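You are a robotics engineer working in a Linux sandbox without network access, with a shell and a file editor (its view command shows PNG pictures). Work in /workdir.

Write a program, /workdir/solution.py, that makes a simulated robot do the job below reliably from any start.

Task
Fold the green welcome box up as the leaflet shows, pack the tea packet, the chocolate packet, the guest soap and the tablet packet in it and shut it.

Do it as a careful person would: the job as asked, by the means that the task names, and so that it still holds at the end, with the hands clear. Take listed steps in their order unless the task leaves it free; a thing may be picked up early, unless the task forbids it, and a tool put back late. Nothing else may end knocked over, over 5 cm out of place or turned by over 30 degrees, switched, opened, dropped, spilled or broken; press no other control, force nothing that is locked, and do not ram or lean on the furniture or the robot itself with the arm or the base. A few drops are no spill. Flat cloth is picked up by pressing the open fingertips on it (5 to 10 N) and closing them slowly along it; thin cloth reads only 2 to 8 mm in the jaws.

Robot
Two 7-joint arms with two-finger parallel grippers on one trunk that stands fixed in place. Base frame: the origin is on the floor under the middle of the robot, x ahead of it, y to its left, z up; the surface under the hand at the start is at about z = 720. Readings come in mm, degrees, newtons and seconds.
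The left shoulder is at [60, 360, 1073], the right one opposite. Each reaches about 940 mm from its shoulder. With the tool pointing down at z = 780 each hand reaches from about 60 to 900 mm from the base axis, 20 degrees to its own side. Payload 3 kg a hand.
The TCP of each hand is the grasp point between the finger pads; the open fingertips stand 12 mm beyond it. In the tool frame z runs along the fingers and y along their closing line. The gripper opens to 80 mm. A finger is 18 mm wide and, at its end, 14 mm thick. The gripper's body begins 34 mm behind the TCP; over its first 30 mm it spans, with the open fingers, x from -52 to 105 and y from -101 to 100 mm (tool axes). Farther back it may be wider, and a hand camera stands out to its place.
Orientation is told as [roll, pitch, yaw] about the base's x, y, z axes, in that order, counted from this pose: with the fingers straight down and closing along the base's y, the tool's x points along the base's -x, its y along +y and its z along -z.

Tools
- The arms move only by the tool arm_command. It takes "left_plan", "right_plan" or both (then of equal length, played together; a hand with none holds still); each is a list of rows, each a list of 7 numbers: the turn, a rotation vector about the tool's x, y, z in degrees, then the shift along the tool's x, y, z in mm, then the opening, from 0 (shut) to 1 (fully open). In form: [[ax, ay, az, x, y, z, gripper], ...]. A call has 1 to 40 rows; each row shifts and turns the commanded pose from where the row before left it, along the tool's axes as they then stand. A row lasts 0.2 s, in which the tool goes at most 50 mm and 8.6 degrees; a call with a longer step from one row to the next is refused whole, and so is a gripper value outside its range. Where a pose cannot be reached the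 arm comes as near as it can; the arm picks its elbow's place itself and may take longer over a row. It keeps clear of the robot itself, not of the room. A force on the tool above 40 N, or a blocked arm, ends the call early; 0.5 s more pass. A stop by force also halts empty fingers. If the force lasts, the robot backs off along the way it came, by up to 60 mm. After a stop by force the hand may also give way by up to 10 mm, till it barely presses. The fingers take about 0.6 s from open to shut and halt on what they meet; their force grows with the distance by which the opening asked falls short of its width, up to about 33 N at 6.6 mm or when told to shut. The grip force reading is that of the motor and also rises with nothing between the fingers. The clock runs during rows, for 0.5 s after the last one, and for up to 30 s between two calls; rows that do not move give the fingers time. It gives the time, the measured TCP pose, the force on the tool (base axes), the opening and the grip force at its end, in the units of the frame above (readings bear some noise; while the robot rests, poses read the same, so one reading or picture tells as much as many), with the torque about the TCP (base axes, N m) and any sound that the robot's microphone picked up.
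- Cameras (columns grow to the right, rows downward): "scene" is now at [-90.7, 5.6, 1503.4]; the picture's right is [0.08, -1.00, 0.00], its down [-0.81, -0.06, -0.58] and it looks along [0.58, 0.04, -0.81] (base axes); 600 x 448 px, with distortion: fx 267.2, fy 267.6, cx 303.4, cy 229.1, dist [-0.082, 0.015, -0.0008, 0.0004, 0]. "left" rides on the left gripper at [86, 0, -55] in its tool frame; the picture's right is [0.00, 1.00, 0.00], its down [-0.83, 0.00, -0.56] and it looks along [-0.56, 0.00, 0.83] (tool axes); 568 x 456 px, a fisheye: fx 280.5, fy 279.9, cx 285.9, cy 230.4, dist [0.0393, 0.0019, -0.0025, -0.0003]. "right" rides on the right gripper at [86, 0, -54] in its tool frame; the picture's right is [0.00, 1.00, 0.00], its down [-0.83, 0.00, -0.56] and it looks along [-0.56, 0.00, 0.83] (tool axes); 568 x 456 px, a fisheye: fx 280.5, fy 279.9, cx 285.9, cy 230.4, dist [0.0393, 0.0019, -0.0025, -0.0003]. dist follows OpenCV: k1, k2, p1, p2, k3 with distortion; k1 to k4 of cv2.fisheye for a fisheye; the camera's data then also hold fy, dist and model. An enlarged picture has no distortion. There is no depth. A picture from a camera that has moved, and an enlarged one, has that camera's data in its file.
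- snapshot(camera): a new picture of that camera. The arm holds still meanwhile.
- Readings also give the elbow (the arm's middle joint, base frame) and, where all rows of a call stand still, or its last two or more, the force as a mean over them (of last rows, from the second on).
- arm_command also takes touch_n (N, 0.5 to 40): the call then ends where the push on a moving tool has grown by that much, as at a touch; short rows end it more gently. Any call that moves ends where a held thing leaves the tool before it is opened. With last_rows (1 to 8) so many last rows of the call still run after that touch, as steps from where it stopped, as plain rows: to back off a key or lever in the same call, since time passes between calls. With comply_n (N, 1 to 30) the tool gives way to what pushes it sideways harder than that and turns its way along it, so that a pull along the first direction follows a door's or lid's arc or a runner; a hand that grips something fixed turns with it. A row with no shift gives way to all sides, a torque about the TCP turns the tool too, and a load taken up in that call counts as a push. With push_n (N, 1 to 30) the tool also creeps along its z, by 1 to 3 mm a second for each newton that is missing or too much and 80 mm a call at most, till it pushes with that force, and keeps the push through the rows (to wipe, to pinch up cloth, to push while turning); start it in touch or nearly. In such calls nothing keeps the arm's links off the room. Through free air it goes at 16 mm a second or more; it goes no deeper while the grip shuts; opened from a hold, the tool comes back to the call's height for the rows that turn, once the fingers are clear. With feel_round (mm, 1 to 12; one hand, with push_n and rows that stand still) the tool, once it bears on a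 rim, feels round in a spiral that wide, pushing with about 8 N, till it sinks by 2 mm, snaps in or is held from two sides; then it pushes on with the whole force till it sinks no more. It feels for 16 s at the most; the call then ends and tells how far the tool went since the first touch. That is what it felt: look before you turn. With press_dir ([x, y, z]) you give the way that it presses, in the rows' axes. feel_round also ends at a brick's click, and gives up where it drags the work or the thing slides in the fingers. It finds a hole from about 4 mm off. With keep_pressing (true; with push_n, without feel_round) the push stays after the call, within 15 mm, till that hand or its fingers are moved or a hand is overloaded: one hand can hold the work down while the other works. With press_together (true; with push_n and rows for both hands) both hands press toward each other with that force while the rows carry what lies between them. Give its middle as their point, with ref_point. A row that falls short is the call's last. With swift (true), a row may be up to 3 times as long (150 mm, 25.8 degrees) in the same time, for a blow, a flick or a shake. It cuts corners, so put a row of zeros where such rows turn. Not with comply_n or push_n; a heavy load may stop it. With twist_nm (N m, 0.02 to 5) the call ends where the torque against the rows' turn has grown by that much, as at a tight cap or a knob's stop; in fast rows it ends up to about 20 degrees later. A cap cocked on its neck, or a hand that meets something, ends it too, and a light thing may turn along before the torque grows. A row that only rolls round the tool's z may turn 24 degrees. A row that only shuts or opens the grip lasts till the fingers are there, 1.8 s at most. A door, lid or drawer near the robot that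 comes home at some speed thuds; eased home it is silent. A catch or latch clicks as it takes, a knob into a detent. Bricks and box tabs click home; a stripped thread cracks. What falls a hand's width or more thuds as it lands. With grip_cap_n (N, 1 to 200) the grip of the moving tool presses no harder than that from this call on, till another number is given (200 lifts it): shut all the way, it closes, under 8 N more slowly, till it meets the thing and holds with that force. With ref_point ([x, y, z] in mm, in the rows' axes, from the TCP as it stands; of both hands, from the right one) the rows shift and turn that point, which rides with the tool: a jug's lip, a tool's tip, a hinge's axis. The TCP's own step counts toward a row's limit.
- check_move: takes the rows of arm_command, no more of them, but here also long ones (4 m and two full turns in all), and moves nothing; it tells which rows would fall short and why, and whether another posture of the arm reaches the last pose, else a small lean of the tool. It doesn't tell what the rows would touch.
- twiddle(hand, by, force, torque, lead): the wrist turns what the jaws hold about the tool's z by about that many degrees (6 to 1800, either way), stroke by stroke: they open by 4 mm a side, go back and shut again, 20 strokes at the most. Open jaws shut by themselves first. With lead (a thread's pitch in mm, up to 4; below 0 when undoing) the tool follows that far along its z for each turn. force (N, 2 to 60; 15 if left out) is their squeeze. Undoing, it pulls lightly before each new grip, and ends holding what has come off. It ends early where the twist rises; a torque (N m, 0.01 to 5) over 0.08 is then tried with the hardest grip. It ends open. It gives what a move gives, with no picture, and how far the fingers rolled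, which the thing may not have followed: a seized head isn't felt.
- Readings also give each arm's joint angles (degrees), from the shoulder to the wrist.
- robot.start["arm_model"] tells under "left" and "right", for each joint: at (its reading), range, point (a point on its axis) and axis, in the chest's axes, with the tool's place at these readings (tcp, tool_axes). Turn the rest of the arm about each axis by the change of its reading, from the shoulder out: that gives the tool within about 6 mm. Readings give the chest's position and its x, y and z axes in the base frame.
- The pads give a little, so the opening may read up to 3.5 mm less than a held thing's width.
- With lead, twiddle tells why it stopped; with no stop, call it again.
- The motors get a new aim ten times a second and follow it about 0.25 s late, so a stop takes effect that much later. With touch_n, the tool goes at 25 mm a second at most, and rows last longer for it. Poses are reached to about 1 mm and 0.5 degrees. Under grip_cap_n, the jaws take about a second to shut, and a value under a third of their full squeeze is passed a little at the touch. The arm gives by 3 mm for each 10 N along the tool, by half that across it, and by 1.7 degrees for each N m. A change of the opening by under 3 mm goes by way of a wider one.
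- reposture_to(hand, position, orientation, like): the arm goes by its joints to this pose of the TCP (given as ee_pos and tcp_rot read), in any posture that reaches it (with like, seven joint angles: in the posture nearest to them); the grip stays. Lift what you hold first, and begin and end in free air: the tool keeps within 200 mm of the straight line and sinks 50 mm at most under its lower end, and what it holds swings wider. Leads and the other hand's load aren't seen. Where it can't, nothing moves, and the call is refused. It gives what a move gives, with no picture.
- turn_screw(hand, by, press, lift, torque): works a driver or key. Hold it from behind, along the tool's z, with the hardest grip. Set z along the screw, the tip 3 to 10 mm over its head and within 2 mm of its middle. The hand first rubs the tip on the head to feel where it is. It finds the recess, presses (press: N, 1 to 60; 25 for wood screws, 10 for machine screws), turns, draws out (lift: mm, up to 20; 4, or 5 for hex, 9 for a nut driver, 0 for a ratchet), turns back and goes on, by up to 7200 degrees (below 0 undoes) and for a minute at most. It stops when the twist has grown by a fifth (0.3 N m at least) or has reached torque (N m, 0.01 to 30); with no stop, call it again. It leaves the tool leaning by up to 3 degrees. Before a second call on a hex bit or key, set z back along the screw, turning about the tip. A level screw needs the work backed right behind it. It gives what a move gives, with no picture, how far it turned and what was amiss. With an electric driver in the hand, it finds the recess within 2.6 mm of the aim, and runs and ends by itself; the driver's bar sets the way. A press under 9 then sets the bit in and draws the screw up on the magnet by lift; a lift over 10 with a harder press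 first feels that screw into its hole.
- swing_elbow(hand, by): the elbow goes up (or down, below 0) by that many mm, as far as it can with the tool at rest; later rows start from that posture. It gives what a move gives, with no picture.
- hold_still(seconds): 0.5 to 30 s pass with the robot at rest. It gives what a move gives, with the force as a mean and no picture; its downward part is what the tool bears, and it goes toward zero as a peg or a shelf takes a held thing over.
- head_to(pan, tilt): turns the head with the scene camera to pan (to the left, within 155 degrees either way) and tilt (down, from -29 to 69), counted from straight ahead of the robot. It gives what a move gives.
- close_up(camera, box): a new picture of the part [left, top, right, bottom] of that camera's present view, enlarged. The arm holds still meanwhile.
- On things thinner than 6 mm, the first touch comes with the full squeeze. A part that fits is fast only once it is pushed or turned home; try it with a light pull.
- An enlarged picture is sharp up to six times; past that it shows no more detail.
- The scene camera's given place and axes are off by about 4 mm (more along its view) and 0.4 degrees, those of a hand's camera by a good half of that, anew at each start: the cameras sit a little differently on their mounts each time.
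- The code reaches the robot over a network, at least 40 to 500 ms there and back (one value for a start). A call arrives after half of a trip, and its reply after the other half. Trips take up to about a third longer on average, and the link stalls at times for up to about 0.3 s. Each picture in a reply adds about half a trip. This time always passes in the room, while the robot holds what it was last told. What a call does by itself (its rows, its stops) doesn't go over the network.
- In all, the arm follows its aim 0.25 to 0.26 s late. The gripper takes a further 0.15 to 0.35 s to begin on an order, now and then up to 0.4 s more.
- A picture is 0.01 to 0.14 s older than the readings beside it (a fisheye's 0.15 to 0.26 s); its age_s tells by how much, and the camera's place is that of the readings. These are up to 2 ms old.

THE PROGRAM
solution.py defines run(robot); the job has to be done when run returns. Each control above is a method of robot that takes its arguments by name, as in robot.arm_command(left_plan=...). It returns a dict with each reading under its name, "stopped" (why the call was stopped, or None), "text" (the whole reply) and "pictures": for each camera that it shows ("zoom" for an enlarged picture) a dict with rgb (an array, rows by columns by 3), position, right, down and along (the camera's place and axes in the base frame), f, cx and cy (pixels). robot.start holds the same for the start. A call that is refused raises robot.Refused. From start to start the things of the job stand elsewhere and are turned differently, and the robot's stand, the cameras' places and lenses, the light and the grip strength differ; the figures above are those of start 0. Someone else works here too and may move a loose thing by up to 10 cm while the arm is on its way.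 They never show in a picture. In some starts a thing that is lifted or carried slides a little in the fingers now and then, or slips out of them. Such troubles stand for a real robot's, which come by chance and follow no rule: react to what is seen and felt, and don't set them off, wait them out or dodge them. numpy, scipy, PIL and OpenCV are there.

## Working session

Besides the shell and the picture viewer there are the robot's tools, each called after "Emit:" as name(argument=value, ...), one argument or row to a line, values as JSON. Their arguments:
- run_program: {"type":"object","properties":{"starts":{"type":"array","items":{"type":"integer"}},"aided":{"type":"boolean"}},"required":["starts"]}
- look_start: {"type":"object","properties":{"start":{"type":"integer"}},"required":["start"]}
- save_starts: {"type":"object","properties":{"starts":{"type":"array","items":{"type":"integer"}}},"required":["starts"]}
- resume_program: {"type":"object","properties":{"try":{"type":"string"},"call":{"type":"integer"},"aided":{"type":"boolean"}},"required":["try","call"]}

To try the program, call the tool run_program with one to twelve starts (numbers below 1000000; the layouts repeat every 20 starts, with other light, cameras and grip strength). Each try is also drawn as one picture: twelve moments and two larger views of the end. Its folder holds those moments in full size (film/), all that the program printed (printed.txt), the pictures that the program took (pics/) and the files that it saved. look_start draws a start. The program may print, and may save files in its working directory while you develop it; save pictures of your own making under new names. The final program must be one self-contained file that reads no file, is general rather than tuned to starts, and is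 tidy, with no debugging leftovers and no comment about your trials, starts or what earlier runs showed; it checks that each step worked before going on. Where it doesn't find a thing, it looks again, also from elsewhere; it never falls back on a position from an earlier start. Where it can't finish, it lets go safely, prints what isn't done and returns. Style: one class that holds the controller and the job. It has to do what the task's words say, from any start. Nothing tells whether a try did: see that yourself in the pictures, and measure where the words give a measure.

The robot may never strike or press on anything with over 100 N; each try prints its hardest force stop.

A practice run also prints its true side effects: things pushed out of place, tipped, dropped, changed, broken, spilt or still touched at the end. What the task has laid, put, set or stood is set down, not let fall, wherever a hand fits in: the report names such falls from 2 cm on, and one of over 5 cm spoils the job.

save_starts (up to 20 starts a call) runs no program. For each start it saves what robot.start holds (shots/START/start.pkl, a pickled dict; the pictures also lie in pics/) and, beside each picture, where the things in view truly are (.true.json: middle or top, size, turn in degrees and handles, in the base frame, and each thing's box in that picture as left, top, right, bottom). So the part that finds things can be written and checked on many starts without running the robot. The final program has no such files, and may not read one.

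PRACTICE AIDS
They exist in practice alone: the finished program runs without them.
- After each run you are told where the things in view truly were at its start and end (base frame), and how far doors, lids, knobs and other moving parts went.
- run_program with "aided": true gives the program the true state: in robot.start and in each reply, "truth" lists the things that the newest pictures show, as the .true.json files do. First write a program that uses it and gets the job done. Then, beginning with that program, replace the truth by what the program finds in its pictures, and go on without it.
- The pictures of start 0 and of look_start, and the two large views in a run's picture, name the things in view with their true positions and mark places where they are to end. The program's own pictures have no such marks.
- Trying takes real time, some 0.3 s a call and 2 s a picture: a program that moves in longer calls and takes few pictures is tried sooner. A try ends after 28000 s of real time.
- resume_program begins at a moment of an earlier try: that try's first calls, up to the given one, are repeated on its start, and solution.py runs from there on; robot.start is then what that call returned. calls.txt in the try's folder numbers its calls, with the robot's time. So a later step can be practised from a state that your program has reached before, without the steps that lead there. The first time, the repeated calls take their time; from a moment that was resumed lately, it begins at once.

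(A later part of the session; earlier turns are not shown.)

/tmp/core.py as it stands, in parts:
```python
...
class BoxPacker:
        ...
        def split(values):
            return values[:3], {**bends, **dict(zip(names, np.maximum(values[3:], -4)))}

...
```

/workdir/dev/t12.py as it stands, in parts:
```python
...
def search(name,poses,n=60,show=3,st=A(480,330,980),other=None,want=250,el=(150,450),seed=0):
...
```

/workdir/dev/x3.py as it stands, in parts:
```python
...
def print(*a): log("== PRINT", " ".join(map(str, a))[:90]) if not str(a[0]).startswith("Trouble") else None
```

```bash
cd /workdir; awk '{printf "%s:%s:%s ", $1,$2,substr($4,1,4)}' runs/098_start104/calls.txt | fold -w 4000; echo; echo; awk '{printf "%s:%s:%s ", $1,$2,substr($4,1,4)}' runs/098_start114/calls.txt| fold -w 4000; ls runs/098_start114/pics | head -100 | tr '\n' ' '
```

```text
1:1.9:arm_ 2:3.3:repo 3:5.0:repo 4:6.3:head 5:6.5:snap 6:6.9:clos 7:8.1:clos 8:11.4:arm_ 9:11.7:clos 10:17.8:arm_ 11:18.1:clos 12:21.1:repo 13:21.3:clos 14:24.9:repo 15:26.4:repo 16:27.9:repo 17:29.5:repo 18:29.7:clos 19:30.1:clos 20:62.3:arm_ 21:62.5:clos 22:64.8:arm_ 23:66.5:arm_ 24:68.2:arm_ 25:68.4:clos 26:70.0:arm_ 27:72.7:arm_ 28:74.0:arm_ 29:75.7:arm_ 30:78.2:arm_ 31:78.5:clos 32:80.9:arm_ 33:82.4:arm_ 34:84.3:arm_ 35:84.5:clos 36:86.8:arm_ 37:89.5:arm_ 38:90.8:arm_ 39:92.5:arm_ 40:94.9:arm_ 41:95.1:clos 42:100.6:arm_ 43:102.1:arm_ 44:104.0:arm_ 45:104.3:clos 46:106.3:arm_ 47:109.1:arm_ 48:110.7:arm_ 49:112.5:arm_ 50:115.1:arm_ 51:116.5:repo 52:118.4:arm_ 53:120.0:repo 54:120.2:clos 55:120.6:clos 56:152.0:repo 57:153.4:repo 58:153.6:clos 59:159.0:arm_ 60:160.3:arm_ 61:162.4:arm_ 62:163.7:arm_ 63:166.2:arm_ 64:169.4:arm_ 65:172.5:arm_ 66:174.4:arm_ 67:175.7:arm_ 68:177.7:arm_ 69:178.7:repo 70:180.6:arm_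 71:181.6:repo 72:181.8:clos 73:187.3:repo 74:189.2:arm_ 75:190.6:arm_ 76:192.2:arm_ 77:194.8:repo 78:197.3:arm_ 79:198.9:arm_ 80:200.0:arm_ 81:202.0:arm_ 82:203.3:arm_ 83:204.6:arm_ 84:206.4:arm_ 85:208.7:arm_ 86:210.0:arm_ 87:211.6:arm_ 88:213.3:arm_ 89:216.6:arm_ 90:218.5:arm_ 91:219.8:arm_ 92:221.0:arm_ 93:223.3:arm_ 94:225.9:repo 95:227.8:arm_ 96:231.8:repo 97:232.0:clos 98:242.0:repo 99:244.0:arm_ 100:245.3:arm_ 101:247.4:arm_ 102:249.7:repo 103:252.6:arm_ 104:253.9:arm_ 105:255.0:arm_ 106:256.3:arm_ 107:261.2:arm_ 108:266.0:hold 109:268.7:arm_ 110:270.1:arm_ 111:271.2:arm_ 112:273.8:arm_ 113:276.9:repo 114:278.8:arm_ 115:282.3:repo 116:282.6:clos 117:295.0:repo 118:296.9:arm_ 119:298.4:arm_ 120:300.0:arm_ 121:301.9:repo 122:304.5:arm_ 123:306.1:arm_ 124:307.2:arm_ 125:309.4:arm_ 126:310.7:arm_ 127:312.0:arm_ 128:313.7:arm_ 129:314.9:arm_ 130:317.2:arm_ 131:318.8:arm_ 132:324.9:arm_ 133:331.0:arm_ 134:336.7:hold 135:340.4:arm_ 136:341.5:arm_ 137:342.8:arm_ 138:343.9:arm_ 139:345.8:arm_ 140:347.7:repo 141:350.3:arm_ 142:354.6:repo 143:354.9:clos 144:367.8:repo 145:369.7:arm_ 146:371.4:arm_ 147:372.5:arm_ 148:374.0:arm_ 149:376.8:arm_ 150:377.9:arm_ 151:379.6:arm_ 152:381.6:arm_ 153:383.3:arm_ 154:386.7:repo 155:386.9:clos 156:394.8:repo 157:396.7:arm_ 158:398.3:arm_ 159:400.0:arm_ 160:403.5:repo 161:405.2:arm_ 162:406.6:arm_ 163:411.9:arm_ 164:415.7:hold 165:420.4:arm_ 166:424.9:arm_ 167:428.7:hold 168:431.0:arm_ 169:432.3:arm_ 170:433.4:arm_ 171:436.1:arm_ 172:439.3:repo 173:441.2:arm_ 174:444.9:repo 175:445.1:clos 176:458.6:repo 177:460.5:arm_ 178:462.0:arm_ 179:463.3:arm_ 180:466.8:repo 181:468.5:arm_ 182:469.8:arm_ 183:475.1:arm_ 184:478.8:hold 185:483.3:arm_ 186:487.9:arm_ 187:491.6:hold 188:493.9:arm_ 189:495.2:arm_ 190:496.5:arm_ 191:498.4:arm_ 192:502.0:repo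 193:504.7:arm_ 194:508.0:repo 195:508.2:clos 196:522.2:repo 197:524.1:arm_ 198:525.9:arm_ 199:527.0:arm_ 200:528.4:arm_ 201:529.5:arm_ 202:530.6:arm_ 203:533.3:repo 204:535.2:arm_ 205:536.8:arm_ 206:537.9:arm_ 207:540.3:arm_ 208:541.6:arm_ 209:543.0:arm_ 210:544.7:arm_ 211:545.8:arm_ 212:548.1:arm_ 213:549.6:arm_ 214:557.0:arm_ 215:559.6:arm_ 216:563.3:hold 217:566.3:arm_ 218:567.4:arm_ 219:568.7:arm_ 220:570.0:arm_ 221:572.0:arm_ 222:573.5:arm_ 223:577.2:repo 224:579.2:arm_ 225:582.9:repo 226:583.1:clos 227:594.8:repo 228:597.4:arm_ 229:599.1:arm_ 230:600.2:arm_ 231:601.7:arm_ 232:602.8:arm_ 233:603.9:arm_ 234:606.6:repo 235:608.6:arm_ 236:610.1:arm_ 237:611.2:arm_ 238:613.6:arm_ 239:615.0:arm_ 240:616.3:arm_ 241:618.1:arm_ 242:619.2:arm_ 243:621.6:arm_ 244:623.4:arm_ 245:630.7:arm_ 246:633.2:arm_ 247:636.9:hold 248:639.8:arm_ 249:640.9:arm_ 250:642.2:arm_ 251:643.5:arm_ 252:645.5:arm_ 253:647.4:arm_ 254:649.7:repo 255:651.2:arm_ 256:655.0:repo 257:655.1:clos 258:666.5:repo 259:668.5:arm_ 260:670.2:arm_ 261:671.3:arm_ 262:672.8:arm_ 263:674.0:arm_ 264:675.0:arm_ 265:676.6:arm_ 266:678.5:arm_ 267:681.9:arm_ 268:683.2:arm_ 269:684.8:repo 270:686.1:arm_ 271:688.4:arm_ 272:690.9:arm_ 273:692.8:arm_ 274:694.1:arm_ 275:696.1:arm_ 276:698.9:arm_ 277:700.4:arm_ 2
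78:701.8:repo 279:705.0:repo 280:706.8:arm_ 281:708.2:arm_ 282:713.8:arm_ 283:715.9:arm_ 284:717.6:arm_ 285:719.6:arm_ 286:721.3:arm_ 287:723.0:arm_ 288:724.8:arm_ 289:726.7:repo 290:728.0:arm_ 291:729.8:arm_ 292:731.5:arm_ 293:733.4:arm_ 294:736.2:repo 295:736.4:clos 296:751.3:repo 297:753.5:arm_ 298:755.2:arm_ 299:756.4:arm_ 300:757.7:arm_ 301:758.9:arm_ 302:760.0:arm_ 303:761.7:arm_ 304:763.2:arm_ 305:766.8:arm_ 306:768.1:arm_ 307:769.6:repo 308:770.9:arm_ 309:773.0:arm_ 310:775.5:arm_ 311:777.5:arm_ 312:778.8:arm_ 313:780.7:arm_ 314:783.6:arm_ 315:785.7:arm_ 316:787.1:repo 317:789.9:repo 318:792.0:arm_ 319:793.3:arm_ 320:797.7:arm_ 321:799.4:arm_ 322:802.4:arm_ 323:804.6:arm_ 324:806.4:arm_ 325:808.1:arm_ 326:810.0:arm_ 327:811.3:repo 328:812.6:arm_ 329:813.9:arm_ 330:815.6:arm_ 331:817.5:arm_ 332:820.3:repo 333:820.5:clos 334:833.1:repo 335:835.1:arm_ 336:836.9:arm_ 337:838.0:arm_ 338:839.3:arm_ 339:840.4:arm_ 340:841.6:arm_ 341:843.1:arm_ 342:844.8:arm_ 343:848.1:arm_ 344:849.4:arm_ 345:851.0:repo 346:852.8:arm_ 347:855.0:arm_ 348:857.5:arm_ 349:859.5:arm_ 350:860.8:arm_ 351:862.7:arm_ 352:865.5:arm_ 353:867.0:arm_ 354:868.4:repo 355:871.2:repo 356:873.2:arm_ 357:874.5:arm_ 358:876.7:arm_ 359:877.6:arm_ 360:879.3:arm_ 361:881.0:arm_ 362:884.3:repo 363:885.6:arm_ 364:887.2:arm_ 365:888.9:arm_ 366:890.8:arm_ 367:893.6:repo 368:893.8:clos 369:904.6:repo 370:906.7:arm_ 371:908.4:arm_ 372:909.6:arm_ 373:910.9:arm_ 374:912.1:arm_ 375:913.2:arm_ 376:914.7:arm_ 377:916.4:arm_ 378:920.2:arm_ 379:921.5:arm_ 380:923.7:repo 381:925.8:arm_ 382:928.0:arm_ 383:930.6:arm_ 384:932.5:arm_ 385:933.8:arm_ 386:935.8:arm_ 387:938.0:arm_ 388:939.4:arm_ 389:940.9:repo 390:943.7:repo 391:945.7:arm_ 392:947.0:arm_ 393:951.4:arm_ 394:953.1:arm_ 395:955.0:arm_ 396:957.0:arm_ 397:958.3:arm_ 398:960.0:arm_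 399:961.7:arm_ 400:963.1:repo 401:964.4:arm_ 402:965.8:arm_ 403:967.5:arm_ 404:969.4:arm_ 405:972.2:repo 406:972.5:clos 407:983.1:repo 408:985.0:arm_ 409:986.8:arm_ 410:987.9:arm_ 411:989.2:arm_ 412:990.3:arm_ 413:991.4:arm_ 414:992.9:arm_ 415:994.6:arm_ 416:998.3:arm_ 417:999.4:arm_ 418:1001.6:repo 419:1004.2:arm_ 420:1006.4:arm_ 421:1008.9:arm_ 422:1010.8:arm_ 423:1012.1:arm_ 424:1014.0:arm_ 425:1016.9:arm_ 426:1018.9:arm_ 427:1021.1:repo 428:1023.8:repo 429:1025.7:arm_ 430:1027.0:arm_ 431:1029.2:arm_ 432:1030.1:arm_ 433:1031.8:arm_ 434:1033.7:arm_ 435:1037.0:repo 436:1038.3:arm_ 437:1039.8:arm_ 438:1041.5:arm_ 439:1043.4:arm_ 440:1046.2:repo 441:1046.5:clos 

1:1.7:repo 2:2.9:arm_ 3:4.1:repo 4:5.2:head 5:5.3:snap 6:5.4:clos 7:6.4:clos 8:9.8:arm_ 9:9.9:clos 10:15.8:arm_ 11:15.8:clos 12:18.7:repo 13:18.8:clos 14:21.8:repo 15:23.2:repo 16:24.6:repo 17:25.8:repo 18:25.9:clos 19:26.0:clos 20:57.7:arm_ 21:57.8:clos 22:59.8:arm_ 23:61.0:arm_ 24:62.5:arm_ 25:62.6:clos 26:64.2:arm_ 27:66.7:arm_ 28:67.9:arm_ 29:69.4:arm_ 30:71.8:arm_ 31:71.9:clos 32:73.9:arm_ 33:75.2:arm_ 34:76.8:arm_ 35:76.9:clos 36:78.7:arm_ 37:81.2:arm_ 38:82.7:arm_ 39:84.2:arm_ 40:87.1:arm_ 41:89.1:repo 42:90.9:arm_ 43:92.3:repo 44:92.3:clos 45:92.5:clos 46:123.9:repo 47:125.1:repo 48:125.2:clos 49:130.2:arm_ 50:131.2:arm_ 51:133.1:arm_ 52:134.1:arm_ 53:136.2:arm_ 54:139.5:arm_ 55:142.0:arm_ 56:142.7:arm_ 57:144.3:arm_ 58:146.1:arm_ 59:146.8:repo 60:147.6:arm_ 61:149.1:arm_ 62:150.7:arm_ 63:151.6:repo 64:151.6:clos 65:158.0:arm_ 66:158.9:arm_ 67:161.5:arm_ 68:162.6:arm_ 69:164.9:arm_ 70:168.2:arm_ 71:172.0:arm_ 72:175.2:arm_ 73:178.1:arm_ 74:181.3:arm_ 75:184.4:arm_ 76:187.8:arm_ 77:191.6:arm_ 78:195.1:arm_ 79:198.9:arm_ 80:200.8:arm_ 81:202.0:arm_ 82:204.0:arm_ 83:204.9:repo 84:207.2:arm_ 85:208.4:repo 86:208.5:clos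 87:214.9:repo 88:216.7:arm_ 89:217.8:arm_ 90:219.5:arm_ 91:222.0:repo 92:224.3:arm_ 93:225.7:arm_ 94:226.6:arm_ 95:228.6:arm_ 96:229.7:arm_ 97:230.9:arm_ 98:232.4:arm_ 99:234.6:arm_ 100:235.8:arm_ 101:237.1:arm_ 102:238.7:arm_ 103:241.8:arm_ 104:243.6:arm_ 105:244.8:arm_ 106:245.7:arm_ 107:247.8:arm_ 108:250.3:repo 109:252.0:arm_ 110:255.9:repo 111:256.0:clos 112:269.4:repo 113:271.2:arm_ 114:272.3:arm_ 115:274.0:arm_ 116:276.0:repo 117:278.4:arm_ 118:279.6:arm_ 119:280.5:arm_ 120:281.7:arm_ 121:286.4:arm_ 122:291.0:hold 123:293.6:arm_ 124:294.7:arm_ 125:295.7:arm_ 126:298.1:arm_ 127:300.8:repo 128:303.3:arm_ 129:307.4:repo 130:307.5:clos 131:317.5:repo 132:319.0:arm_ 133:320.6:arm_ 134:321.6:arm_ 135:322.9:arm_ 136:324.9:arm_ 137:325.8:arm_ 138:327.4:arm_ 139:329.2:arm_ 140:331.5:arm_ 141:335.4:repo 142:335.5:clos 143:341.4:repo 144:343.1:arm_ 145:344.5:arm_ 146:345.9:arm_ 147:347.8:repo 148:350.1:arm_ 149:351.5:arm_ 150:352.4:arm_ 151:354.7:arm_ 152:355.9:arm_ 153:357.0:arm_ 154:358.6:arm_ 155:359.5:arm_ 156:361.7:arm_ 157:363.1:arm_ 158:369.2:arm_ 159:375.2:arm_ 160:380.7:hold 161:384.2:arm_ 162:385.2:arm_ 163:386.3:arm_ 164:387.3:arm_ 165:389.0:arm_ 166:390.7:repo 167:393.2:arm_ 168:397.4:repo 169:397.4:clos 170:410.5:repo 171:412.1:arm_ 172:413.6:arm_ 173:414.6:arm_ 174:415.9:arm_ 175:418.7:arm_ 176:419.6:arm_ 177:420.8:arm_ 178:422.6:arm_ 179:424.9:arm_ 180:428.8:repo 181:428.9:clos 182:434.8:repo 183:436.5:arm_ 184:437.9:arm_ 185:439.4:arm_ 186:442.7:repo 187:444.3:arm_ 188:445.4:arm_ 189:450.7:arm_ 190:454.3:hold 191:459.4:arm_ 192:463.8:arm_ 193:467.3:hold 194:469.6:arm_ 195:470.7:arm_ 196:471.7:arm_ 197:474.2:arm_ 198:477.3:repo 199:479.8:arm_ 200:484.0:repo 201:484.0:clos 202:496.2:repo 203:497.9:arm_ 204:499.1:arm_ 205:500.7:arm_ 206:504.0:repo 207:505.6:arm_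 208:506.7:arm_ 209:512.0:arm_ 210:515.5:hold 211:519.9:arm_ 212:524.3:arm_ 213:527.8:hold 214:530.0:arm_ 215:531.2:arm_ 216:532.1:arm_ 217:533.9:arm_ 218:537.3:repo 219:539.8:arm_ 220:542.9:repo 221:543.2:clos 222:555.9:repo 223:557.6:arm_ 224:559.2:arm_ 225:560.1:arm_ 226:561.3:arm_ 227:562.3:arm_ 228:563.2:arm_ 229:565.7:repo 230:567.5:arm_ 231:568.8:arm_ 232:569.8:arm_ 233:571.8:arm_ 234:573.0:arm_ 235:574.1:arm_ 236:575.7:arm_ 237:576.7:arm_ 238:578.8:arm_ 239:580.2:arm_ 240:587.4:arm_ 241:589.7:arm_ 242:593.3:hold 243:596.0:arm_ 244:597.0:arm_ 245:598.1:arm_ 246:599.3:arm_ 247:601.0:arm_ 248:602.4:arm_ 249:606.0:repo 250:607.8:arm_ 251:611.4:repo 252:611.5:clos 253:622.2:repo 254:624.0:arm_ 255:625.6:arm_ 256:626.5:arm_ 257:627.7:arm_ 258:628.7:arm_ 259:629.6:arm_ 260:632.1:repo 261:633.9:arm_ 262:635.2:arm_ 263:636.2:arm_ 264:638.0:arm_ 265:639.1:arm_ 266:640.2:arm_ 267:641.8:arm_ 268:642.8:arm_ 269:644.9:arm_ 270:646.3:arm_ 271:653.2:arm_ 272:655.6:arm_ 273:659.1:hold 274:661.9:arm_ 275:662.9:arm_ 276:664.0:arm_ 277:665.4:arm_ 278:667
.1:arm_ 279:668.9:arm_ 280:671.1:repo 281:672.4:arm_ 282:676.0:repo 283:676.1:clos 284:688.1:repo 285:689.8:arm_ 286:691.4:arm_ 287:692.3:arm_ 288:693.5:arm_ 289:694.5:arm_ 290:695.4:arm_ 291:696.8:arm_ 292:698.4:arm_ 293:701.7:arm_ 294:702.7:arm_ 295:704.0:repo 296:705.1:arm_ 297:707.1:arm_ 298:709.4:arm_ 299:711.2:arm_ 300:712.4:arm_ 301:714.1:arm_ 302:716.2:arm_ 303:717.4:arm_ 304:718.8:repo 305:721.1:repo 306:722.7:arm_ 307:723.8:arm_ 308:728.8:arm_ 309:730.7:arm_ 310:733.7:arm_ 311:736.7:arm_ 312:738.6:arm_ 313:740.6:arm_ 314:741.8:arm_ 315:744.3:arm_ 316:746.0:arm_ 317:748.7:arm_ 318:749.9:arm_ 319:753.5:arm_ 320:754.6:arm_ 321:756.6:arm_ 322:758.2:arm_ 323:759.3:arm_ 324:760.5:arm_ 325:762.2:arm_ 326:764.0:arm_ 327:766.6:repo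 328:768.6:arm_ 329:769.6:repo 330:769.6:clos 331:780.6:repo 332:782.9:arm_ 333:784.5:arm_ 334:785.4:arm_ 335:786.6:arm_ 336:787.5:arm_ 337:788.5:arm_ 338:789.9:arm_ 339:791.0:arm_ 340:794.4:arm_ 341:795.7:arm_ 342:797.1:repo 343:798.8:arm_ 344:800.8:arm_ 345:803.1:arm_ 346:805.0:arm_ 347:806.1:arm_ 348:807.9:arm_ 349:810.6:arm_ 350:812.5:arm_ 351:813.9:repo 352:817.1:repo 353:818.9:arm_ 354:820.0:arm_ 355:824.2:arm_ 356:825.8:arm_ 357:829.4:arm_ 358:832.5:arm_ 359:834.4:arm_ 360:836.4:arm_ 361:837.5:arm_ 362:840.1:arm_ 363:841.2:arm_ 364:844.0:arm_ 365:845.2:arm_ 366:848.7:arm_ 367:849.9:arm_ 368:852.1:arm_ 369:853.6:arm_ 370:854.8:arm_ 371:855.9:arm_ 372:857.7:arm_ 373:859.5:arm_ 374:862.0:repo 375:863.8:arm_ 376:865.3:repo 377:865.3:clos 378:876.9:repo 379:879.3:arm_ 380:880.9:arm_ 381:881.8:arm_ 382:883.0:arm_ 383:883.9:arm_ 384:884.9:arm_ 385:886.2:arm_ 386:887.4:arm_ 387:890.8:arm_ 388:891.9:arm_ 389:894.1:repo 390:895.2:arm_ 391:897.9:arm_ 392:900.3:arm_ 393:902.0:arm_ 394:903.2:arm_ 395:904.9:arm_ 396:907.6:arm_ 397:909.6:arm_ 398:910.8:repo 399:913.4:repo 400:915.2:arm_ 401:916.5:arm_ 402:920.6:arm_ 403:922.2:arm_ 404:925.9:arm_ 405:928.9:arm_ 406:930.9:arm_ 407:932.8:arm_ 408:934.0:arm_ 409:936.5:arm_ 410:937.7:arm_ 411:940.4:arm_ 412:941.6:arm_ 413:945.2:arm_ 414:946.3:arm_ 415:948.5:arm_ 416:950.1:arm_ 417:951.2:arm_ 418:953.0:arm_ 419:954.8:arm_ 420:956.5:arm_ 421:959.1:repo 422:960.9:arm_ 423:962.2:repo 424:962.3:clos 425:973.9:repo 426:976.2:arm_ 427:977.7:arm_ 428:978.7:arm_ 429:979.9:arm_ 430:980.8:arm_ 431:981.8:arm_ 432:983.1:arm_ 433:984.6:arm_ 434:987.4:arm_ 435:988.4:arm_ 436:990.4:repo 437:992.8:arm_ 438:994.9:arm_ 439:997.3:arm_ 440:999.1:arm_ 441:1000.3:arm_ 442:1002.1:arm_ 443:1004.8:arm_ 444:1006.7:arm_ 445:1007.9:repo 446:1010.4:repo 447:1012.1:arm_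 448:1013.3:arm_ 449:1017.4:arm_ 450:1019.0:arm_ 451:1023.0:arm_ 452:1026.0:arm_ 453:1028.0:arm_ 454:1030.0:arm_ 455:1032.4:arm_ 456:1035.1:arm_ 457:1036.3:arm_ 458:1038.8:arm_ 459:1040.5:arm_ 460:1043.3:arm_ 461:1044.4:arm_ 462:1048.0:arm_ 463:1049.1:arm_ 464:1050.7:arm_ 465:1052.3:arm_ 466:1053.4:arm_ 467:1055.2:arm_ 468:1057.0:arm_ 469:1058.7:arm_ 470:1061.3:repo 471:1063.1:arm_ 472:1064.4:repo 473:1064.5:clos 474:1077.9:repo 475:1080.2:arm_ 476:1081.7:arm_ 477:1082.7:arm_ 478:1083.8:arm_ 479:1084.8:arm_ 480:1085.7:arm_ 481:1087.1:arm_ 482:1088.2:arm_ 483:1091.5:arm_ 484:1092.7:arm_ 485:1094.1:repo 486:1095.8:arm_ 487:1097.9:arm_ 488:1100.2:arm_ 489:1102.0:arm_ 490:1103.2:arm_ 491:1104.9:arm_ 492:1107.0:arm_ 493:1108.2:arm_ 494:1109.4:repo 495:1111.9:repo 496:1113.7:arm_ 497:1114.8:arm_ 498:1119.0:arm_ 499:1120.6:arm_ 500:1124.5:arm_ 501:1127.5:arm_ 502:1129.5:arm_ 503:1131.4:arm_ 504:1132.6:arm_ 505:1135.2:arm_ 506:1136.3:arm_ 507:1139.1:arm_ 508:1140.2:arm_ 509:1143.8:arm_ 510:1145.0:arm_ 511:1146.6:arm_ 512:1148.1:arm_ 513:1149.3:arm_ 514:1150.5:arm_ 515:1152.2:arm_ 516:1154.0:arm_ 517:1156.6:repo 518:1158.3:arm_ 519:1159.7:repo 520:1159.7:clos 000_left.json 000_left.png 000_right.json 000_right.png 000_scene.json 000_scene.png 006_scene.json 006_scene.png 007_zoom.json 007_zoom.png 008_zoom.json 008_zoom.png 010_zoom.json 010_zoom.png 013_zoom.json 013_zoom.png 015_zoom.json 015_zoom.png 021_zoom.json 021_zoom.png 022_zoom.json 022_zoom.png 025_zoom.json 025_zoom.png 029_zoom.json 029_zoom.png 037_zoom.json 037_zoom.png 042_zoom.json 042_zoom.png 054_zoom.json 054_zoom.png 055_zoom.json 055_zoom.png 059_zoom.json 059_zoom.png 078_zoom.json 078_zoom.png 105_zoom.json 105_zoom.png 134_zoom.json 134_zoom.png 156_zoom.json 156_zoom.png 169_zoom.json 169_zoom.png 199_zoom.json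 199_zoom.png 212_zoom.json 212_zoom.png 235_zoom.json 235_zoom.png 257_zoom.json 257_zoom.png 290_zoom.json 290_zoom.png 323_zoom.json 323_zoom.png 372_zoom.json 372_zoom.png 421_zoom.json 421_zoom.png 470_zoom.json 470_zoom.png 521_zoom.json 521_zoom.png 570_zoom.json 570_zoom.png 
```

View /workdir/runs/098_start114/film.png

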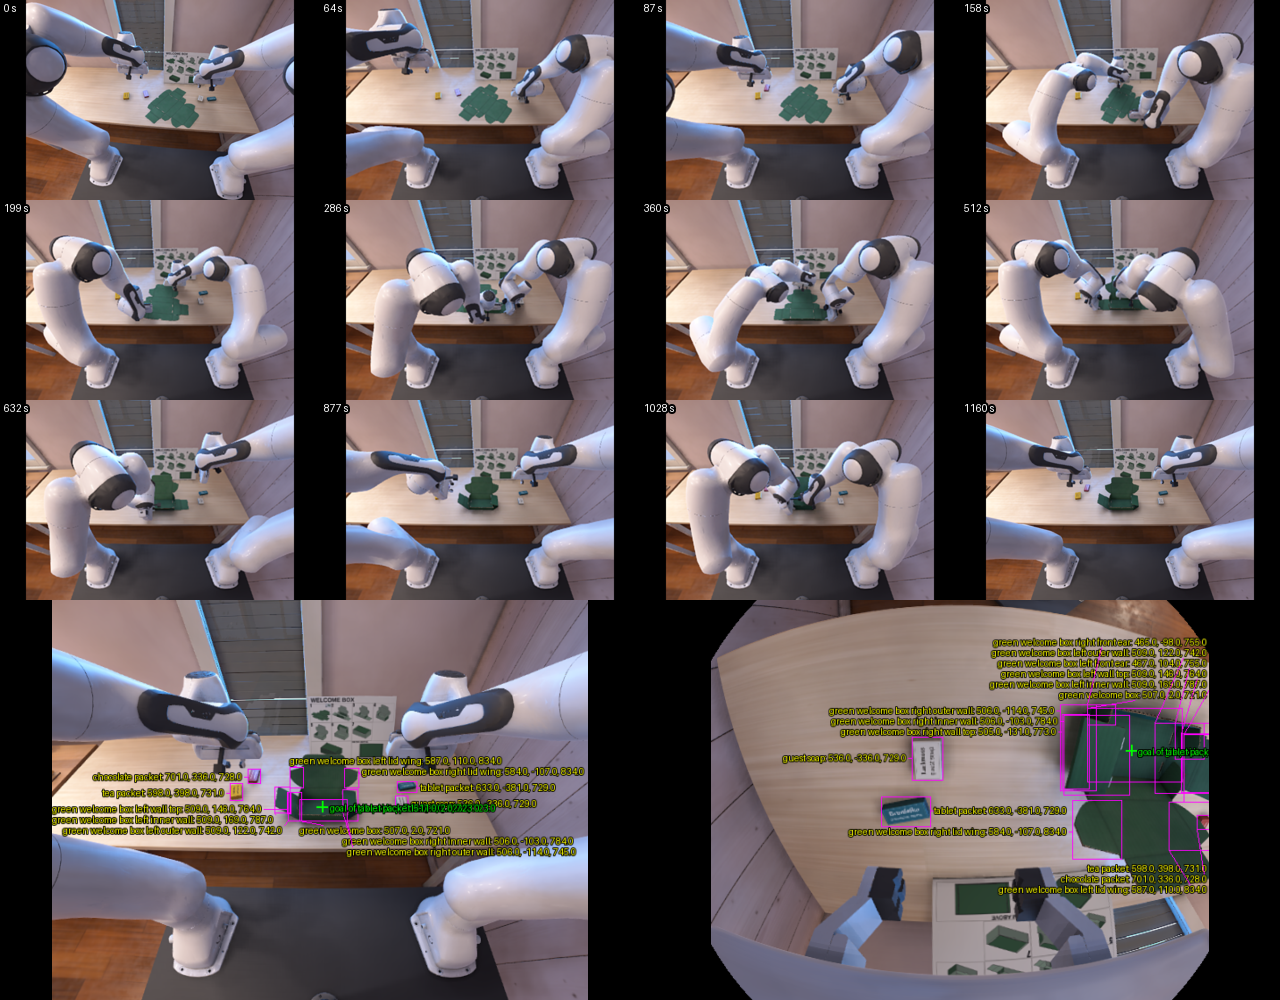

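```bash
cd /workdir/dev; cat x_base.py; cat lg.sh; grep -n "FOLDING_X\|^TABLE\|^STAY" src/a_head.py; grep -n "STEP roll" ../runs/097_start*/*.txt | head -30
```

```text
# ================= development only =================
import pickle, time, traceback, os
np.set_printoptions(precision=1, suppress=True, linewidth=220)
_log = open('log.txt', 'w')
def log(*a): _log.write(' '.join(map(str, a)) + '\n'); _log.flush()
class Spy:
    def __init__(s, robot):
        s.r = robot; s.start = dict(robot.start); s.Refused = robot.Refused; s.k = 0; s.truth = {}; s.n = 0; s.t = 0; s.quiet = False; s.owner = None
        s.start.setdefault('arm_model', ARM); s.note(s.start)
    def note(s, r):
        for t in r.get('truth', []) or []: s.truth[t['name'].replace('green welcome box ', '')] = dict(t, k=s.k)
    def brief(s):
        T = {k: t for k, t in s.truth.items() if t['k'] == s.k}
        a = ' '.join(''.join(w[:2] for w in k.split()) + ':%.0f' % t['now'] for k, t in sorted(T.items()) if 'now' in t and abs(t['now']) > 2.4)
        b = T.get('green welcome box')
        return a + (' B(%.0f,%.0f,%.0f,t%.0f)' % (*b['centre'][:2], b['yaw'] + 90, b['tilt']) if b else '')
    def __getattr__(s, name):
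        def call(**kw):
            s.k += 1
            st = [f.name for f in traceback.extract_stack()[:-1] if f.name not in ('move', 'move_both', 'run', '<module>', 'call', '<lambda>', 'attempt', 'work', 'shift', 'push', 'grip', 'close_up', 'settle', 'both', 'head_look', '<genexpr>', '<dictcomp>', '_run_code', '_run_module_as_main')]
            who = '.'.join(st[:1] + st[1:][-1:])
            r = getattr(s.r, name)(**kw); s.note(r)
            if name in ('snapshot', 'close_up'):
                key = 'zoom' if name == 'close_up' else kw['camera']
                o = s.owner
                pickle.dump(dict(r['pictures'][key], truth=r.get('truth'), cam=kw['camera'], who=who, reading={k: v for k, v in o.reading.items() if k not in ('pictures', 'truth')}, place=o.place, bends=dict(o.bends), error=o.head_error, packed=list(o.packed), locked=set(o.locked), packets=dict(o.packets)), open('p%03d_%s.pkl' % (s.k, kw['camera']), 'wb'))
                log(s.k, name, kw['camera'], who)
            elif 't' in r:
                s.t = r['t']
                hs = [h for h in ('left', 'right') if h + '_plan' in kw or kw.get('hand') == h]
                out = []
                for h in hs:
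                    p = np.array(r[h + '_ee_pos']); o = s.owner
                    if o is not None and o.place is not None and name == 'arm_command':
                        sd = 1 if h == 'left' else -1; R = spin('zyx', *r[h + '_tcp_rot'][::-1]) @ FINGERS_DOWN
                        p = o.axes().T @ (p + 12 * R[:, 2] - o.on_table(np.zeros(3)))
                    out.append('%s%s F%s g%.1f' % (h[0], p, np.array(r[h + '_force']).round(), r[h + '_grip_width']))
                    if name == 'reposture_to' or 'reach' in who: out.append('J%s' % np.array(r[h + '_joint angles']).round())
                    q = np.array(r[h + '_joint angles']); lim = np.array(ARM[h]['range']); m = np.minimum(q - lim[:, 0], lim[:, 1] - q)
                    if m.min() < 4: out.append('LIMIT%d' % (m.argmin() + 1))
                    if r[h + '_elbow'][1] < -440: out.append('ELBOW%.0f' % r[h + '_elbow'][1])
                extra = [l for l in r['text'].split('\n') if l and not l.startswith(('stops so', 'hardest press', 't:', 'left_', 'right_', 'chest', 'head pan', 'left joints', 'right joints')) and l != r['stopped']]
                stop = (r['stopped'] or '').replace('the force on the tool', 'F').replace('stopped in row', 'STOP').replace('changed by as much as was asked', 'touch')[:60]
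                log(s.k, 't%.1f' % r['t'], who, *out, stop, *[e[:160] for e in extra], s.brief())
            return r
        return call
def start(robot, cls=None):
    spy = Spy(robot); b = (cls or BoxPacker)(spy); spy.owner = b
    return b, spy
#!/bin/bash
# lg.sh run from to [width]
awk -v a=$2 -v b=$3 '$1+0>=a && $1+0<=b' /workdir/runs/$1/log.txt | grep -v "\.park\|^[0-9]* t[0-9.]* park" | sed 's/; the commanded pose now lies on//; s/ (\(left\|right\) hand)//; s/ hand out of reach, approached as far as the arm can//; s/\[ */[/g; s/  */ /g; s/\. / /g; s/\.\]/]/g; s/-0 /0 /g; s/-0\]/0]/g; s/ t[0-9.]* [a-z_]*\./ /; s/,t0)/)/' | cut -c1-${4:-150}
20:TABLE = 720.0
23:STAY = (None, None, None)
30:FOLDING_X = 505.0  # both arms reach every side of the box here
../runs/097_start80/log.txt:297:== STEP roll in the right wall call 268 t634 real 923 clicks 0
../runs/097_start80/log.txt:343:== STEP roll in the left wall call 311 t722 real 1047 clicks 0
../runs/097_start81/log.txt:278:== STEP roll in the right wall call 249 t598 real 897 clicks 0
../runs/097_start81/log.txt:320:== STEP roll in the right wall call 287 t676 real 1016 clicks 0
../runs/097_start81/log.txt:364:== STEP roll in the left wall call 328 t755 real 1110 clicks 0
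../runs/097_start83/log.txt:336:== STEP roll in the right wall call 302 t758 real 1023 clicks 0
../runs/097_start83/log.txt:381:== STEP roll in the right wall call 343 t850 real 1134 clicks 0
../runs/097_start83/log.txt:414:== STEP roll in the left wall call 373 t918 real 1218 clicks 0
../runs/097_start87/log.txt:352:== STEP roll in the right wall call 316 t817 real 1131 clicks 0
../runs/097_start87/log.txt:394:== STEP roll in the right wall call 354 t902 real 1234 clicks 0
../runs/097_start87/log.txt:431:== STEP roll in the left wall call 388 t981 real 1335 clicks 0
../runs/097_start88/log.txt:330:== STEP roll in the right wall call 297 t713 real 1020 clicks 0
../runs/097_start88/log.txt:376:== STEP roll in the left wall call 340 t804 real 1133 clicks 0
../runs/097_start90/log.txt:288:== STEP roll in the right wall call 258 t708 real 976 clicks 0
../runs/097_start90/log.txt:334:== STEP roll in the left wall call 301 t812 real 1116 clicks 0
../runs/097_start92/log.txt:290:== STEP roll in the right wall call 261 t756 real 1014 clicks 0
../runs/097_start92/log.txt:336:== STEP roll in the left wall call 304 t863 real 1139 clicks 0
../runs/097_start92/log.txt:369:== STEP roll in the left wall call 333 t938 real 1227 clicks 2
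../runs/097_start96/log.txt:287:== STEP roll in the right wall call 258 t720 real 1000 clicks 0
../runs/097_start96/log.txt:333:== STEP roll in the left wall call 301 t824 real 1119 clicks 0
../runs/097_start98/log.txt:318:== STEP roll in the right wall call 287 t764 real 985 clicks 0
../runs/097_start98/log.txt:364:== STEP roll in the left wall call 330 t864 real 1098 clicks 0
../runs/097_start99/log.txt:325:== STEP roll in the right wall call 290 t678 real 941 clicks 0
../runs/097_start99/log.txt:357:== STEP roll in the right wall call 318 t739 real 1020 clicks 0
../runs/097_start99/log.txt:402:== STEP roll in the right wall call 359 t825 real 1123 clicks 0
../runs/097_start99/log.txt:448:== STEP roll in the left wall call 402 t918 real 1226 clicks 0
```

```bash
cd /workdir/dev; for s in 80 81 83 87 88 90 92 96 98 99; do echo "-- $s"; grep -E "roll_side|press_home|STEP roll|TROUBLE" ../runs/097_start$s/log.txt | grep -v "reach\|pinch\|brace\|withdraw\|\.press \|\.ease" | sed 's/; the commanded pose now lies on//; s/ (\(left\|right\) hand)//; s/\[ */[/g; s/  */ /g; s/\. / /g; s/\.\]/]/g; s/-0 /0 /g; s/-0\]/0]/g; s/ t[0-9.]* [a-z_.]* / /; s/,t0)/)/' | python3 -c "
import sys,re
for l in sys.stdin:
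    if 'STEP' in l or 'TROUB' in l: print(l[:60].strip()); n=0; continue
    n+=1
    if n>8 or n==1: continue
    m=re.match(r'(\d+) ([lr])\[(.*?)\] F\[(.*?)\] g([\d.]+)(.*)',l)
    if not m: continue
    s='ri' if m[2]=='r' else 'le'
    g=lambda k:(re.search(' '+k+r':(-?\d+)',l) or [0,'?'])[1]
    print('  ',m[1],' '.join(m[3].split()[1:]),'F',' '.join(m[4].split()[1:]),'g',m[5],'|',g(s+'ouwa'),g(s+'wato'),g(s+'inwa'),'STOP' if 'STOP' in l else '','click'*l.count('click'))
" | head -${N:-18}; done
```

```text
-- 80
== STEP roll in the right wall call 268 923 clicks 0
   280 -249.3 1010 F 0 0 g 27.8 | ? ? ?  
   288 -251.3 276.3 F 1 1 g 0.0 | ? ? ?  
   289 -290 1010.3 F 0 0 g 0.0 | ? ? ?  
   290 -260 1010.1 F 0 0 g 0.0 | ? ? ?  
   292 -234.6 39.4 F 0 0 g 52.4 | 47 ? ?  
   293 -78 64 F -1 1 g 48.9 | 90 67 10  
   294 -94.7 63.4 F 0 2 g 32.5 | 79 79 9  
== STEP roll in the left wall call 311 1047 clicks 0
   320 260.1 1010.2 F 0 -2 g 35.6 | ? ? ?  
   322 241.4 28.5 F -1 0 g 51.8 | 47 ? ?  
   323 77.9 64.8 F 4 4 g 48.8 | 90 66 11  
   324 92.3 63.1 F 0 3 g 32.1 | 84 76 9  
   325 91.3 51.2 F 1 10 g 20.7 | 90 100 17  
   326 82.1 29.2 F 2 3 g 36.9 | 90 99 38  
   327 88.6 22.4 F 0 0 g 24.9 | 90 99 59 STOP 
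-- 81
== TROUBLE RuntimeError: stopped in row 2: the force on the
== STEP roll in the right wall call 249 897 clicks 0
   261 -249.8 1009.6 F 0 -1 g 27.8 | ? ? ?  
   269 -249.3 278.6 F 0 0 g 0.0 | ? ? ?  
   270 -289.4 1010.1 F 0 0 g 0.0 | ? ? ?  
   271 -260.2 1010 F 1 1 g 0.0 | ? ? ?  
   273 -235.6 37.8 F -1 0 g 52.2 | 48 ? ?  
   274 -77.1 64.5 F 1 2 g 48.8 | 90 67 12  
   275 -83.2 28.1 F 2 1 g 37.0 | 87 80 63  
== TROUBLE RuntimeError: stopped in row 3: the force on the
== STEP roll in the right wall call 287 1016 clicks 0
   299 -249.7 1009.8 F -1 0 g 52.1 | ? ? ?  
   307 -250.4 279.5 F 1 0 g 0.1 | ? ? ?  
   308 -289.4 1010.6 F 0 0 g 0.1 | ? ? ?  
   309 -189.9 1010 F 0 1 g 0.1 | ? ? ?  
   311 -101.4 52.6 F 0 -1 g 79.6 | 50 42 57  
   312 -79.9 61 F -1 0 g 44.0 | 89 42 56  
   313 -81 28.5 F -2 2 g 36.1 | 87 60 84  
-- 83
== STEP roll in the right wall call 302 1023 clicks 0
   314 -251.1 1010.1 F 0 0 g 27.8 | ? ? ?  
   322 -248.5 279 F 1 0 g 0.1 | ? ? ?  
   323 -288.8 1009.9 F -1 0 g 0.1 | ? ? ?  
   324 -259.7 1010 F 0 0 g 0.1 | ? ? ?  
   326 -234.5 41 F 0 0 g 52.2 | 48 ? ?  
   327 -77.2 63.9 F 1 2 g 48.1 | 89 68 12  
   328 -94.3 63.6 F 1 3 g 31.9 | 79 78 9  
== TROUBLE RuntimeError: stopped in row 2: the force on the
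== STEP roll in the right wall call 343 1134 clicks 0
   352 -190.4 1009.8 F 0 0 g 51.8 | ? ? ?  
   354 -96.1 55.2 F 0 0 g 79.6 | 90 70 107  
   355 -81 61.5 F -1 1 g 44.8 | 90 70 107  
   356 -94.4 64.8 F 0 0 g 31.3 | 90 70 107  
   357 -90.6 49.9 F -2 1 g 19.7 | 90 69 107  
   358 -82.4 28.6 F -3 -1 g 35.0 | 90 67 76  
   359 -88.2 23.4 F -2 -1 g 22.3 | 90 69 93 STOP 
== STEP roll in the left wall call 373 1218 clicks 0
-- 87
== TROUBLE RuntimeError: stopped in row 2: the force on the
== STEP roll in the right wall call 316 1131 clicks 0
   328 -250.8 1010.2 F 0 0 g 27.9 | ? ? ?  
   336 -253 277.3 F 0 -1 g 0.0 | ? ? ?  
   337 -290.2 1010 F 0 0 g 0.0 | ? ? ?  
   338 -260.3 1011.1 F -1 -1 g 0.0 | ? ? ?  
   340 -233.3 38.3 F 0 0 g 51.9 | 50 ? ?  
   341 -77.9 67.7 F 0 2 g 48.2 | 90 64 11  
   342 -82.2 31 F 0 1 g 36.5 | 88 82 57  
== TROUBLE RuntimeError: stopped in row 3: the force on the
== STEP roll in the right wall call 354 1234 clicks 0
   363 -189.3 1009.9 F 0 0 g 51.7 | ? ? ?  
   365 -99 56.3 F -1 0 g 79.8 | 55 49 63  
   366 -80.3 60.2 F -3 1 g 43.8 | 90 47 60  
   367 -80.5 30.5 F -2 4 g 37.0 | 90 41 98  
   368 -85.2 29.1 F -3 15 g 29.6 | 89 38 110  
   369 -89.1 29.2 F 5 6 g 21.5 | 90 42 116  
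   370 -91.3 28.9 F 0 4 g 17.0 | 90 48 117  
-- 88
== TROUBLE RuntimeError: stopped in row 2: the force on the
== STEP roll in the right wall call 297 1020 clicks 0
   309 -249.8 1009.9 F 0 0 g 28.0 | ? ? ?  
   317 -249.5 280.3 F 0 0 g 0.0 | ? ? ?  
   318 -289.6 1010 F -1 1 g 0.0 | ? ? ?  
   319 -259.8 1010.1 F 0 0 g 0.0 | ? ? ?  
   321 -237.1 37.6 F 0 0 g 52.0 | 48 ? ?  
   322 -78.6 65 F 1 3 g 48.9 | 90 65 12  
   323 -93.8 63.9 F 0 3 g 32.1 | 80 76 9  
== STEP roll in the left wall call 340 1133 clicks 0
   349 259.4 1010.4 F -1 1 g 35.9 | ? ? ?  
   351 239.8 28.6 F 0 0 g 51.7 | 48 ? ?  
   352 78.3 63.7 F 0 2 g 48.7 | 90 68 11  
   353 95 63.2 F -1 3 g 31.9 | 82 78 8  
   354 92.2 51.6 F 2 8 g 20.2 | 89 99 20  
   355 83.2 30.2 F 3 0 g 35.0 | 90 99 39  
   356 88.3 25.2 F -2 1 g 27.1 | 90 99 56 STOP 
-- 90
== STEP roll in the right wall call 258 976 clicks 0
   270 -249.5 1010.1 F -1 1 g 27.8 | ? ? ?  
   278 -248.8 279.3 F 1 0 g 0.0 | ? ? ?  
   279 -289.7 1009.6 F 1 0 g 0.0 | ? ? ?  
   280 -259.3 1010.7 F 0 0 g 0.0 | ? ? ?  
   282 -234.8 38.2 F 0 1 g 51.8 | 49 ? ?  
   283 -78.2 65.7 F 0 2 g 48.3 | 90 65 10  
   284 -94.3 64.7 F 0 4 g 31.9 | 80 76 9  
== STEP roll in the left wall call 301 1116 clicks 0
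   310 259.7 1010.3 F 0 0 g 35.5 | ? ? ?  
   312 241.5 27.8 F 0 0 g 51.5 | 47 ? ?  
   313 79.3 65.6 F 1 1 g 48.4 | 90 64 11  
   314 95.1 65 F -1 2 g 32.3 | 80 75 9  
   315 90.1 50.5 F -2 6 g 20.4 | 90 99 22  
   316 82.2 29.5 F -1 2 g 36.3 | 90 99 40  
   317 89.4 22.5 F 3 3 g 20.6 | 90 88 75  
-- 92
== STEP roll in the right wall call 261 1014 clicks 0
   273 -249.7 1009.6 F 0 0 g 27.8 | ? ? ?  
   281 -246.5 278.1 F 0 -1 g 0.0 | ? ? ?  
   282 -289.3 1010.4 F 0 1 g 0.0 | ? ? ?  
   283 -259.8 1010.5 F 0 0 g 0.0 | ? ? ?  
   285 -235 40.1 F 0 0 g 51.6 | 48 11 ?  
   286 -76.5 65 F 1 3 g 48.6 | 90 66 11  
   287 -94 64.8 F 1 2 g 31.9 | 79 76 9  
== STEP roll in the left wall call 304 1139 clicks 0
   313 259.5 1010.3 F 0 0 g 35.6 | ? ? ?  
   315 239.6 30.9 F 0 0 g 51.6 | 49 ? ?  
   316 76.9 63.8 F 0 1 g 48.2 | 90 68 11  
   317 94.3 64.3 F 0 3 g 31.5 | 81 76 8  
   318 90.9 52 F 1 10 g 20.1 | 90 99 17  
   319 81.4 29.6 F -2 2 g 37.3 | 90 99 38  
   320 88.6 23 F 1 2 g 23.6 | 90 98 61  
== TROUBLE RuntimeError: stopped in row 5: the force on the
== STEP roll in the left wall call 333 1227 clicks 2
-- 96
== STEP roll in the right wall call 258 1000 clicks 0
   270 -249.3 1009.9 F -1 0 g 27.9 | ? ? ?  
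   278 -250.9 277.7 F 0 0 g 0.0 | ? ? ?  
   279 -290.7 1010.1 F -1 0 g 0.0 | ? ? ?  
   280 -259.4 1010.5 F 0 0 g 0.0 | ? ? ?  
   282 -236.3 39.2 F 0 1 g 51.5 | 48 ? ?  
   283 -77.7 65.1 F -4 4 g 49.0 | 90 66 11  
   284 -93.6 64.3 F 1 2 g 32.4 | 82 75 9  
== STEP roll in the left wall call 301 1119 clicks 0
   310 259.7 1010.4 F 0 -1 g 35.8 | ? ? ?  
   312 241.7 28.4 F 0 0 g 51.5 | 47 ? ?  
   313 77.7 64.1 F 0 3 g 48.3 | 89 68 11  
   314 93.9 63.8 F 0 2 g 31.3 | 81 77 8  
   315 91 51.2 F 1 10 g 19.9 | 88 99 23  
   316 82.1 28.6 F -2 1 g 36.2 | 90 99 41  
   317 88 21.5 F -3 4 g 23.3 | 89 98 62  
-- 98
== STEP roll in the right wall call 287 985 clicks 0
   299 -249.6 1010 F 0 -1 g 27.9 | ? ? ?  
   307 -250.2 279.5 F 0 0 g 0.0 | ? ? ?  
   308 -290 1010.8 F 0 0 g 0.0 | ? ? ?  
   309 -260 1010.2 F 0 0 g 0.0 | ? ? ?  
   311 -235.2 39.6 F 0 0 g 51.6 | 49 ? ?  
   312 -76.3 65 F 0 3 g 48.4 | 90 65 12  
   313 -93.5 64.7 F 2 3 g 31.6 | 81 74 10  
== STEP roll in the left wall call 330 1098 clicks 0
   339 259.6 1009.9 F 0 0 g 35.7 | ? ? ?  
   341 240.2 28.7 F 0 0 g 51.8 | 49 ? ?  
   342 77.5 65.1 F 0 3 g 48.7 | 90 66 11  
   343 94.9 64.5 F -1 3 g 31.2 | 82 76 8  
   344 91.2 52.3 F 2 9 g 20.5 | 90 100 14  
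   345 82.5 29.9 F -1 1 g 51.7 | 90 99 31 STOP 
   346 88.4 23.1 F 2 3 g 24.8 | 90 99 58  
-- 99
== TROUBLE RuntimeError: stopped in row 4: the force on the
== TROUBLE RuntimeError: stopped in row 5: the force on the
== STEP roll in the right wall call 290 941 clicks 0
   299 -260 1010.2 F -1 0 g 27.7 | ? ? ?  
   301 -224.6 53 F -1 0 g 52.5 | 50 ? ?  
   302 -76.5 65.4 F -2 4 g 48.5 | 90 61 16  
   303 -80 35 F 0 14 g 38.8 | 89 26 106  
   304 -80.6 34.1 F 10 26 g 36.6 | 90 24 111  
   305 -85.6 34.5 F 16 15 g 35.3 | 90 25 111  
   306 -86 34.4 F 16 9 g 35.2 | 90 25 111  
== TROUBLE RuntimeError: the inner wall does not come up to
== STEP roll in the right wall call 318 1020 clicks 0
   330 -250.5 1010 F -1 0 g 51.6 | ? ? ?  
   338 -251.4 278.5 F 0 1 g 0.2 | ? ? ?  
   339 -289.5 1010.4 F 0 0 g 0.2 | ? ? ?  
   340 -189.8 1009.9 F 0 0 g 0.2 | ? ? ?  
   342 -98.3 54.7 F 0 0 g 79.6 | 50 30 65  
   343 -79.7 61.3 F -2 0 g 44.7 | 88 29 65  
```

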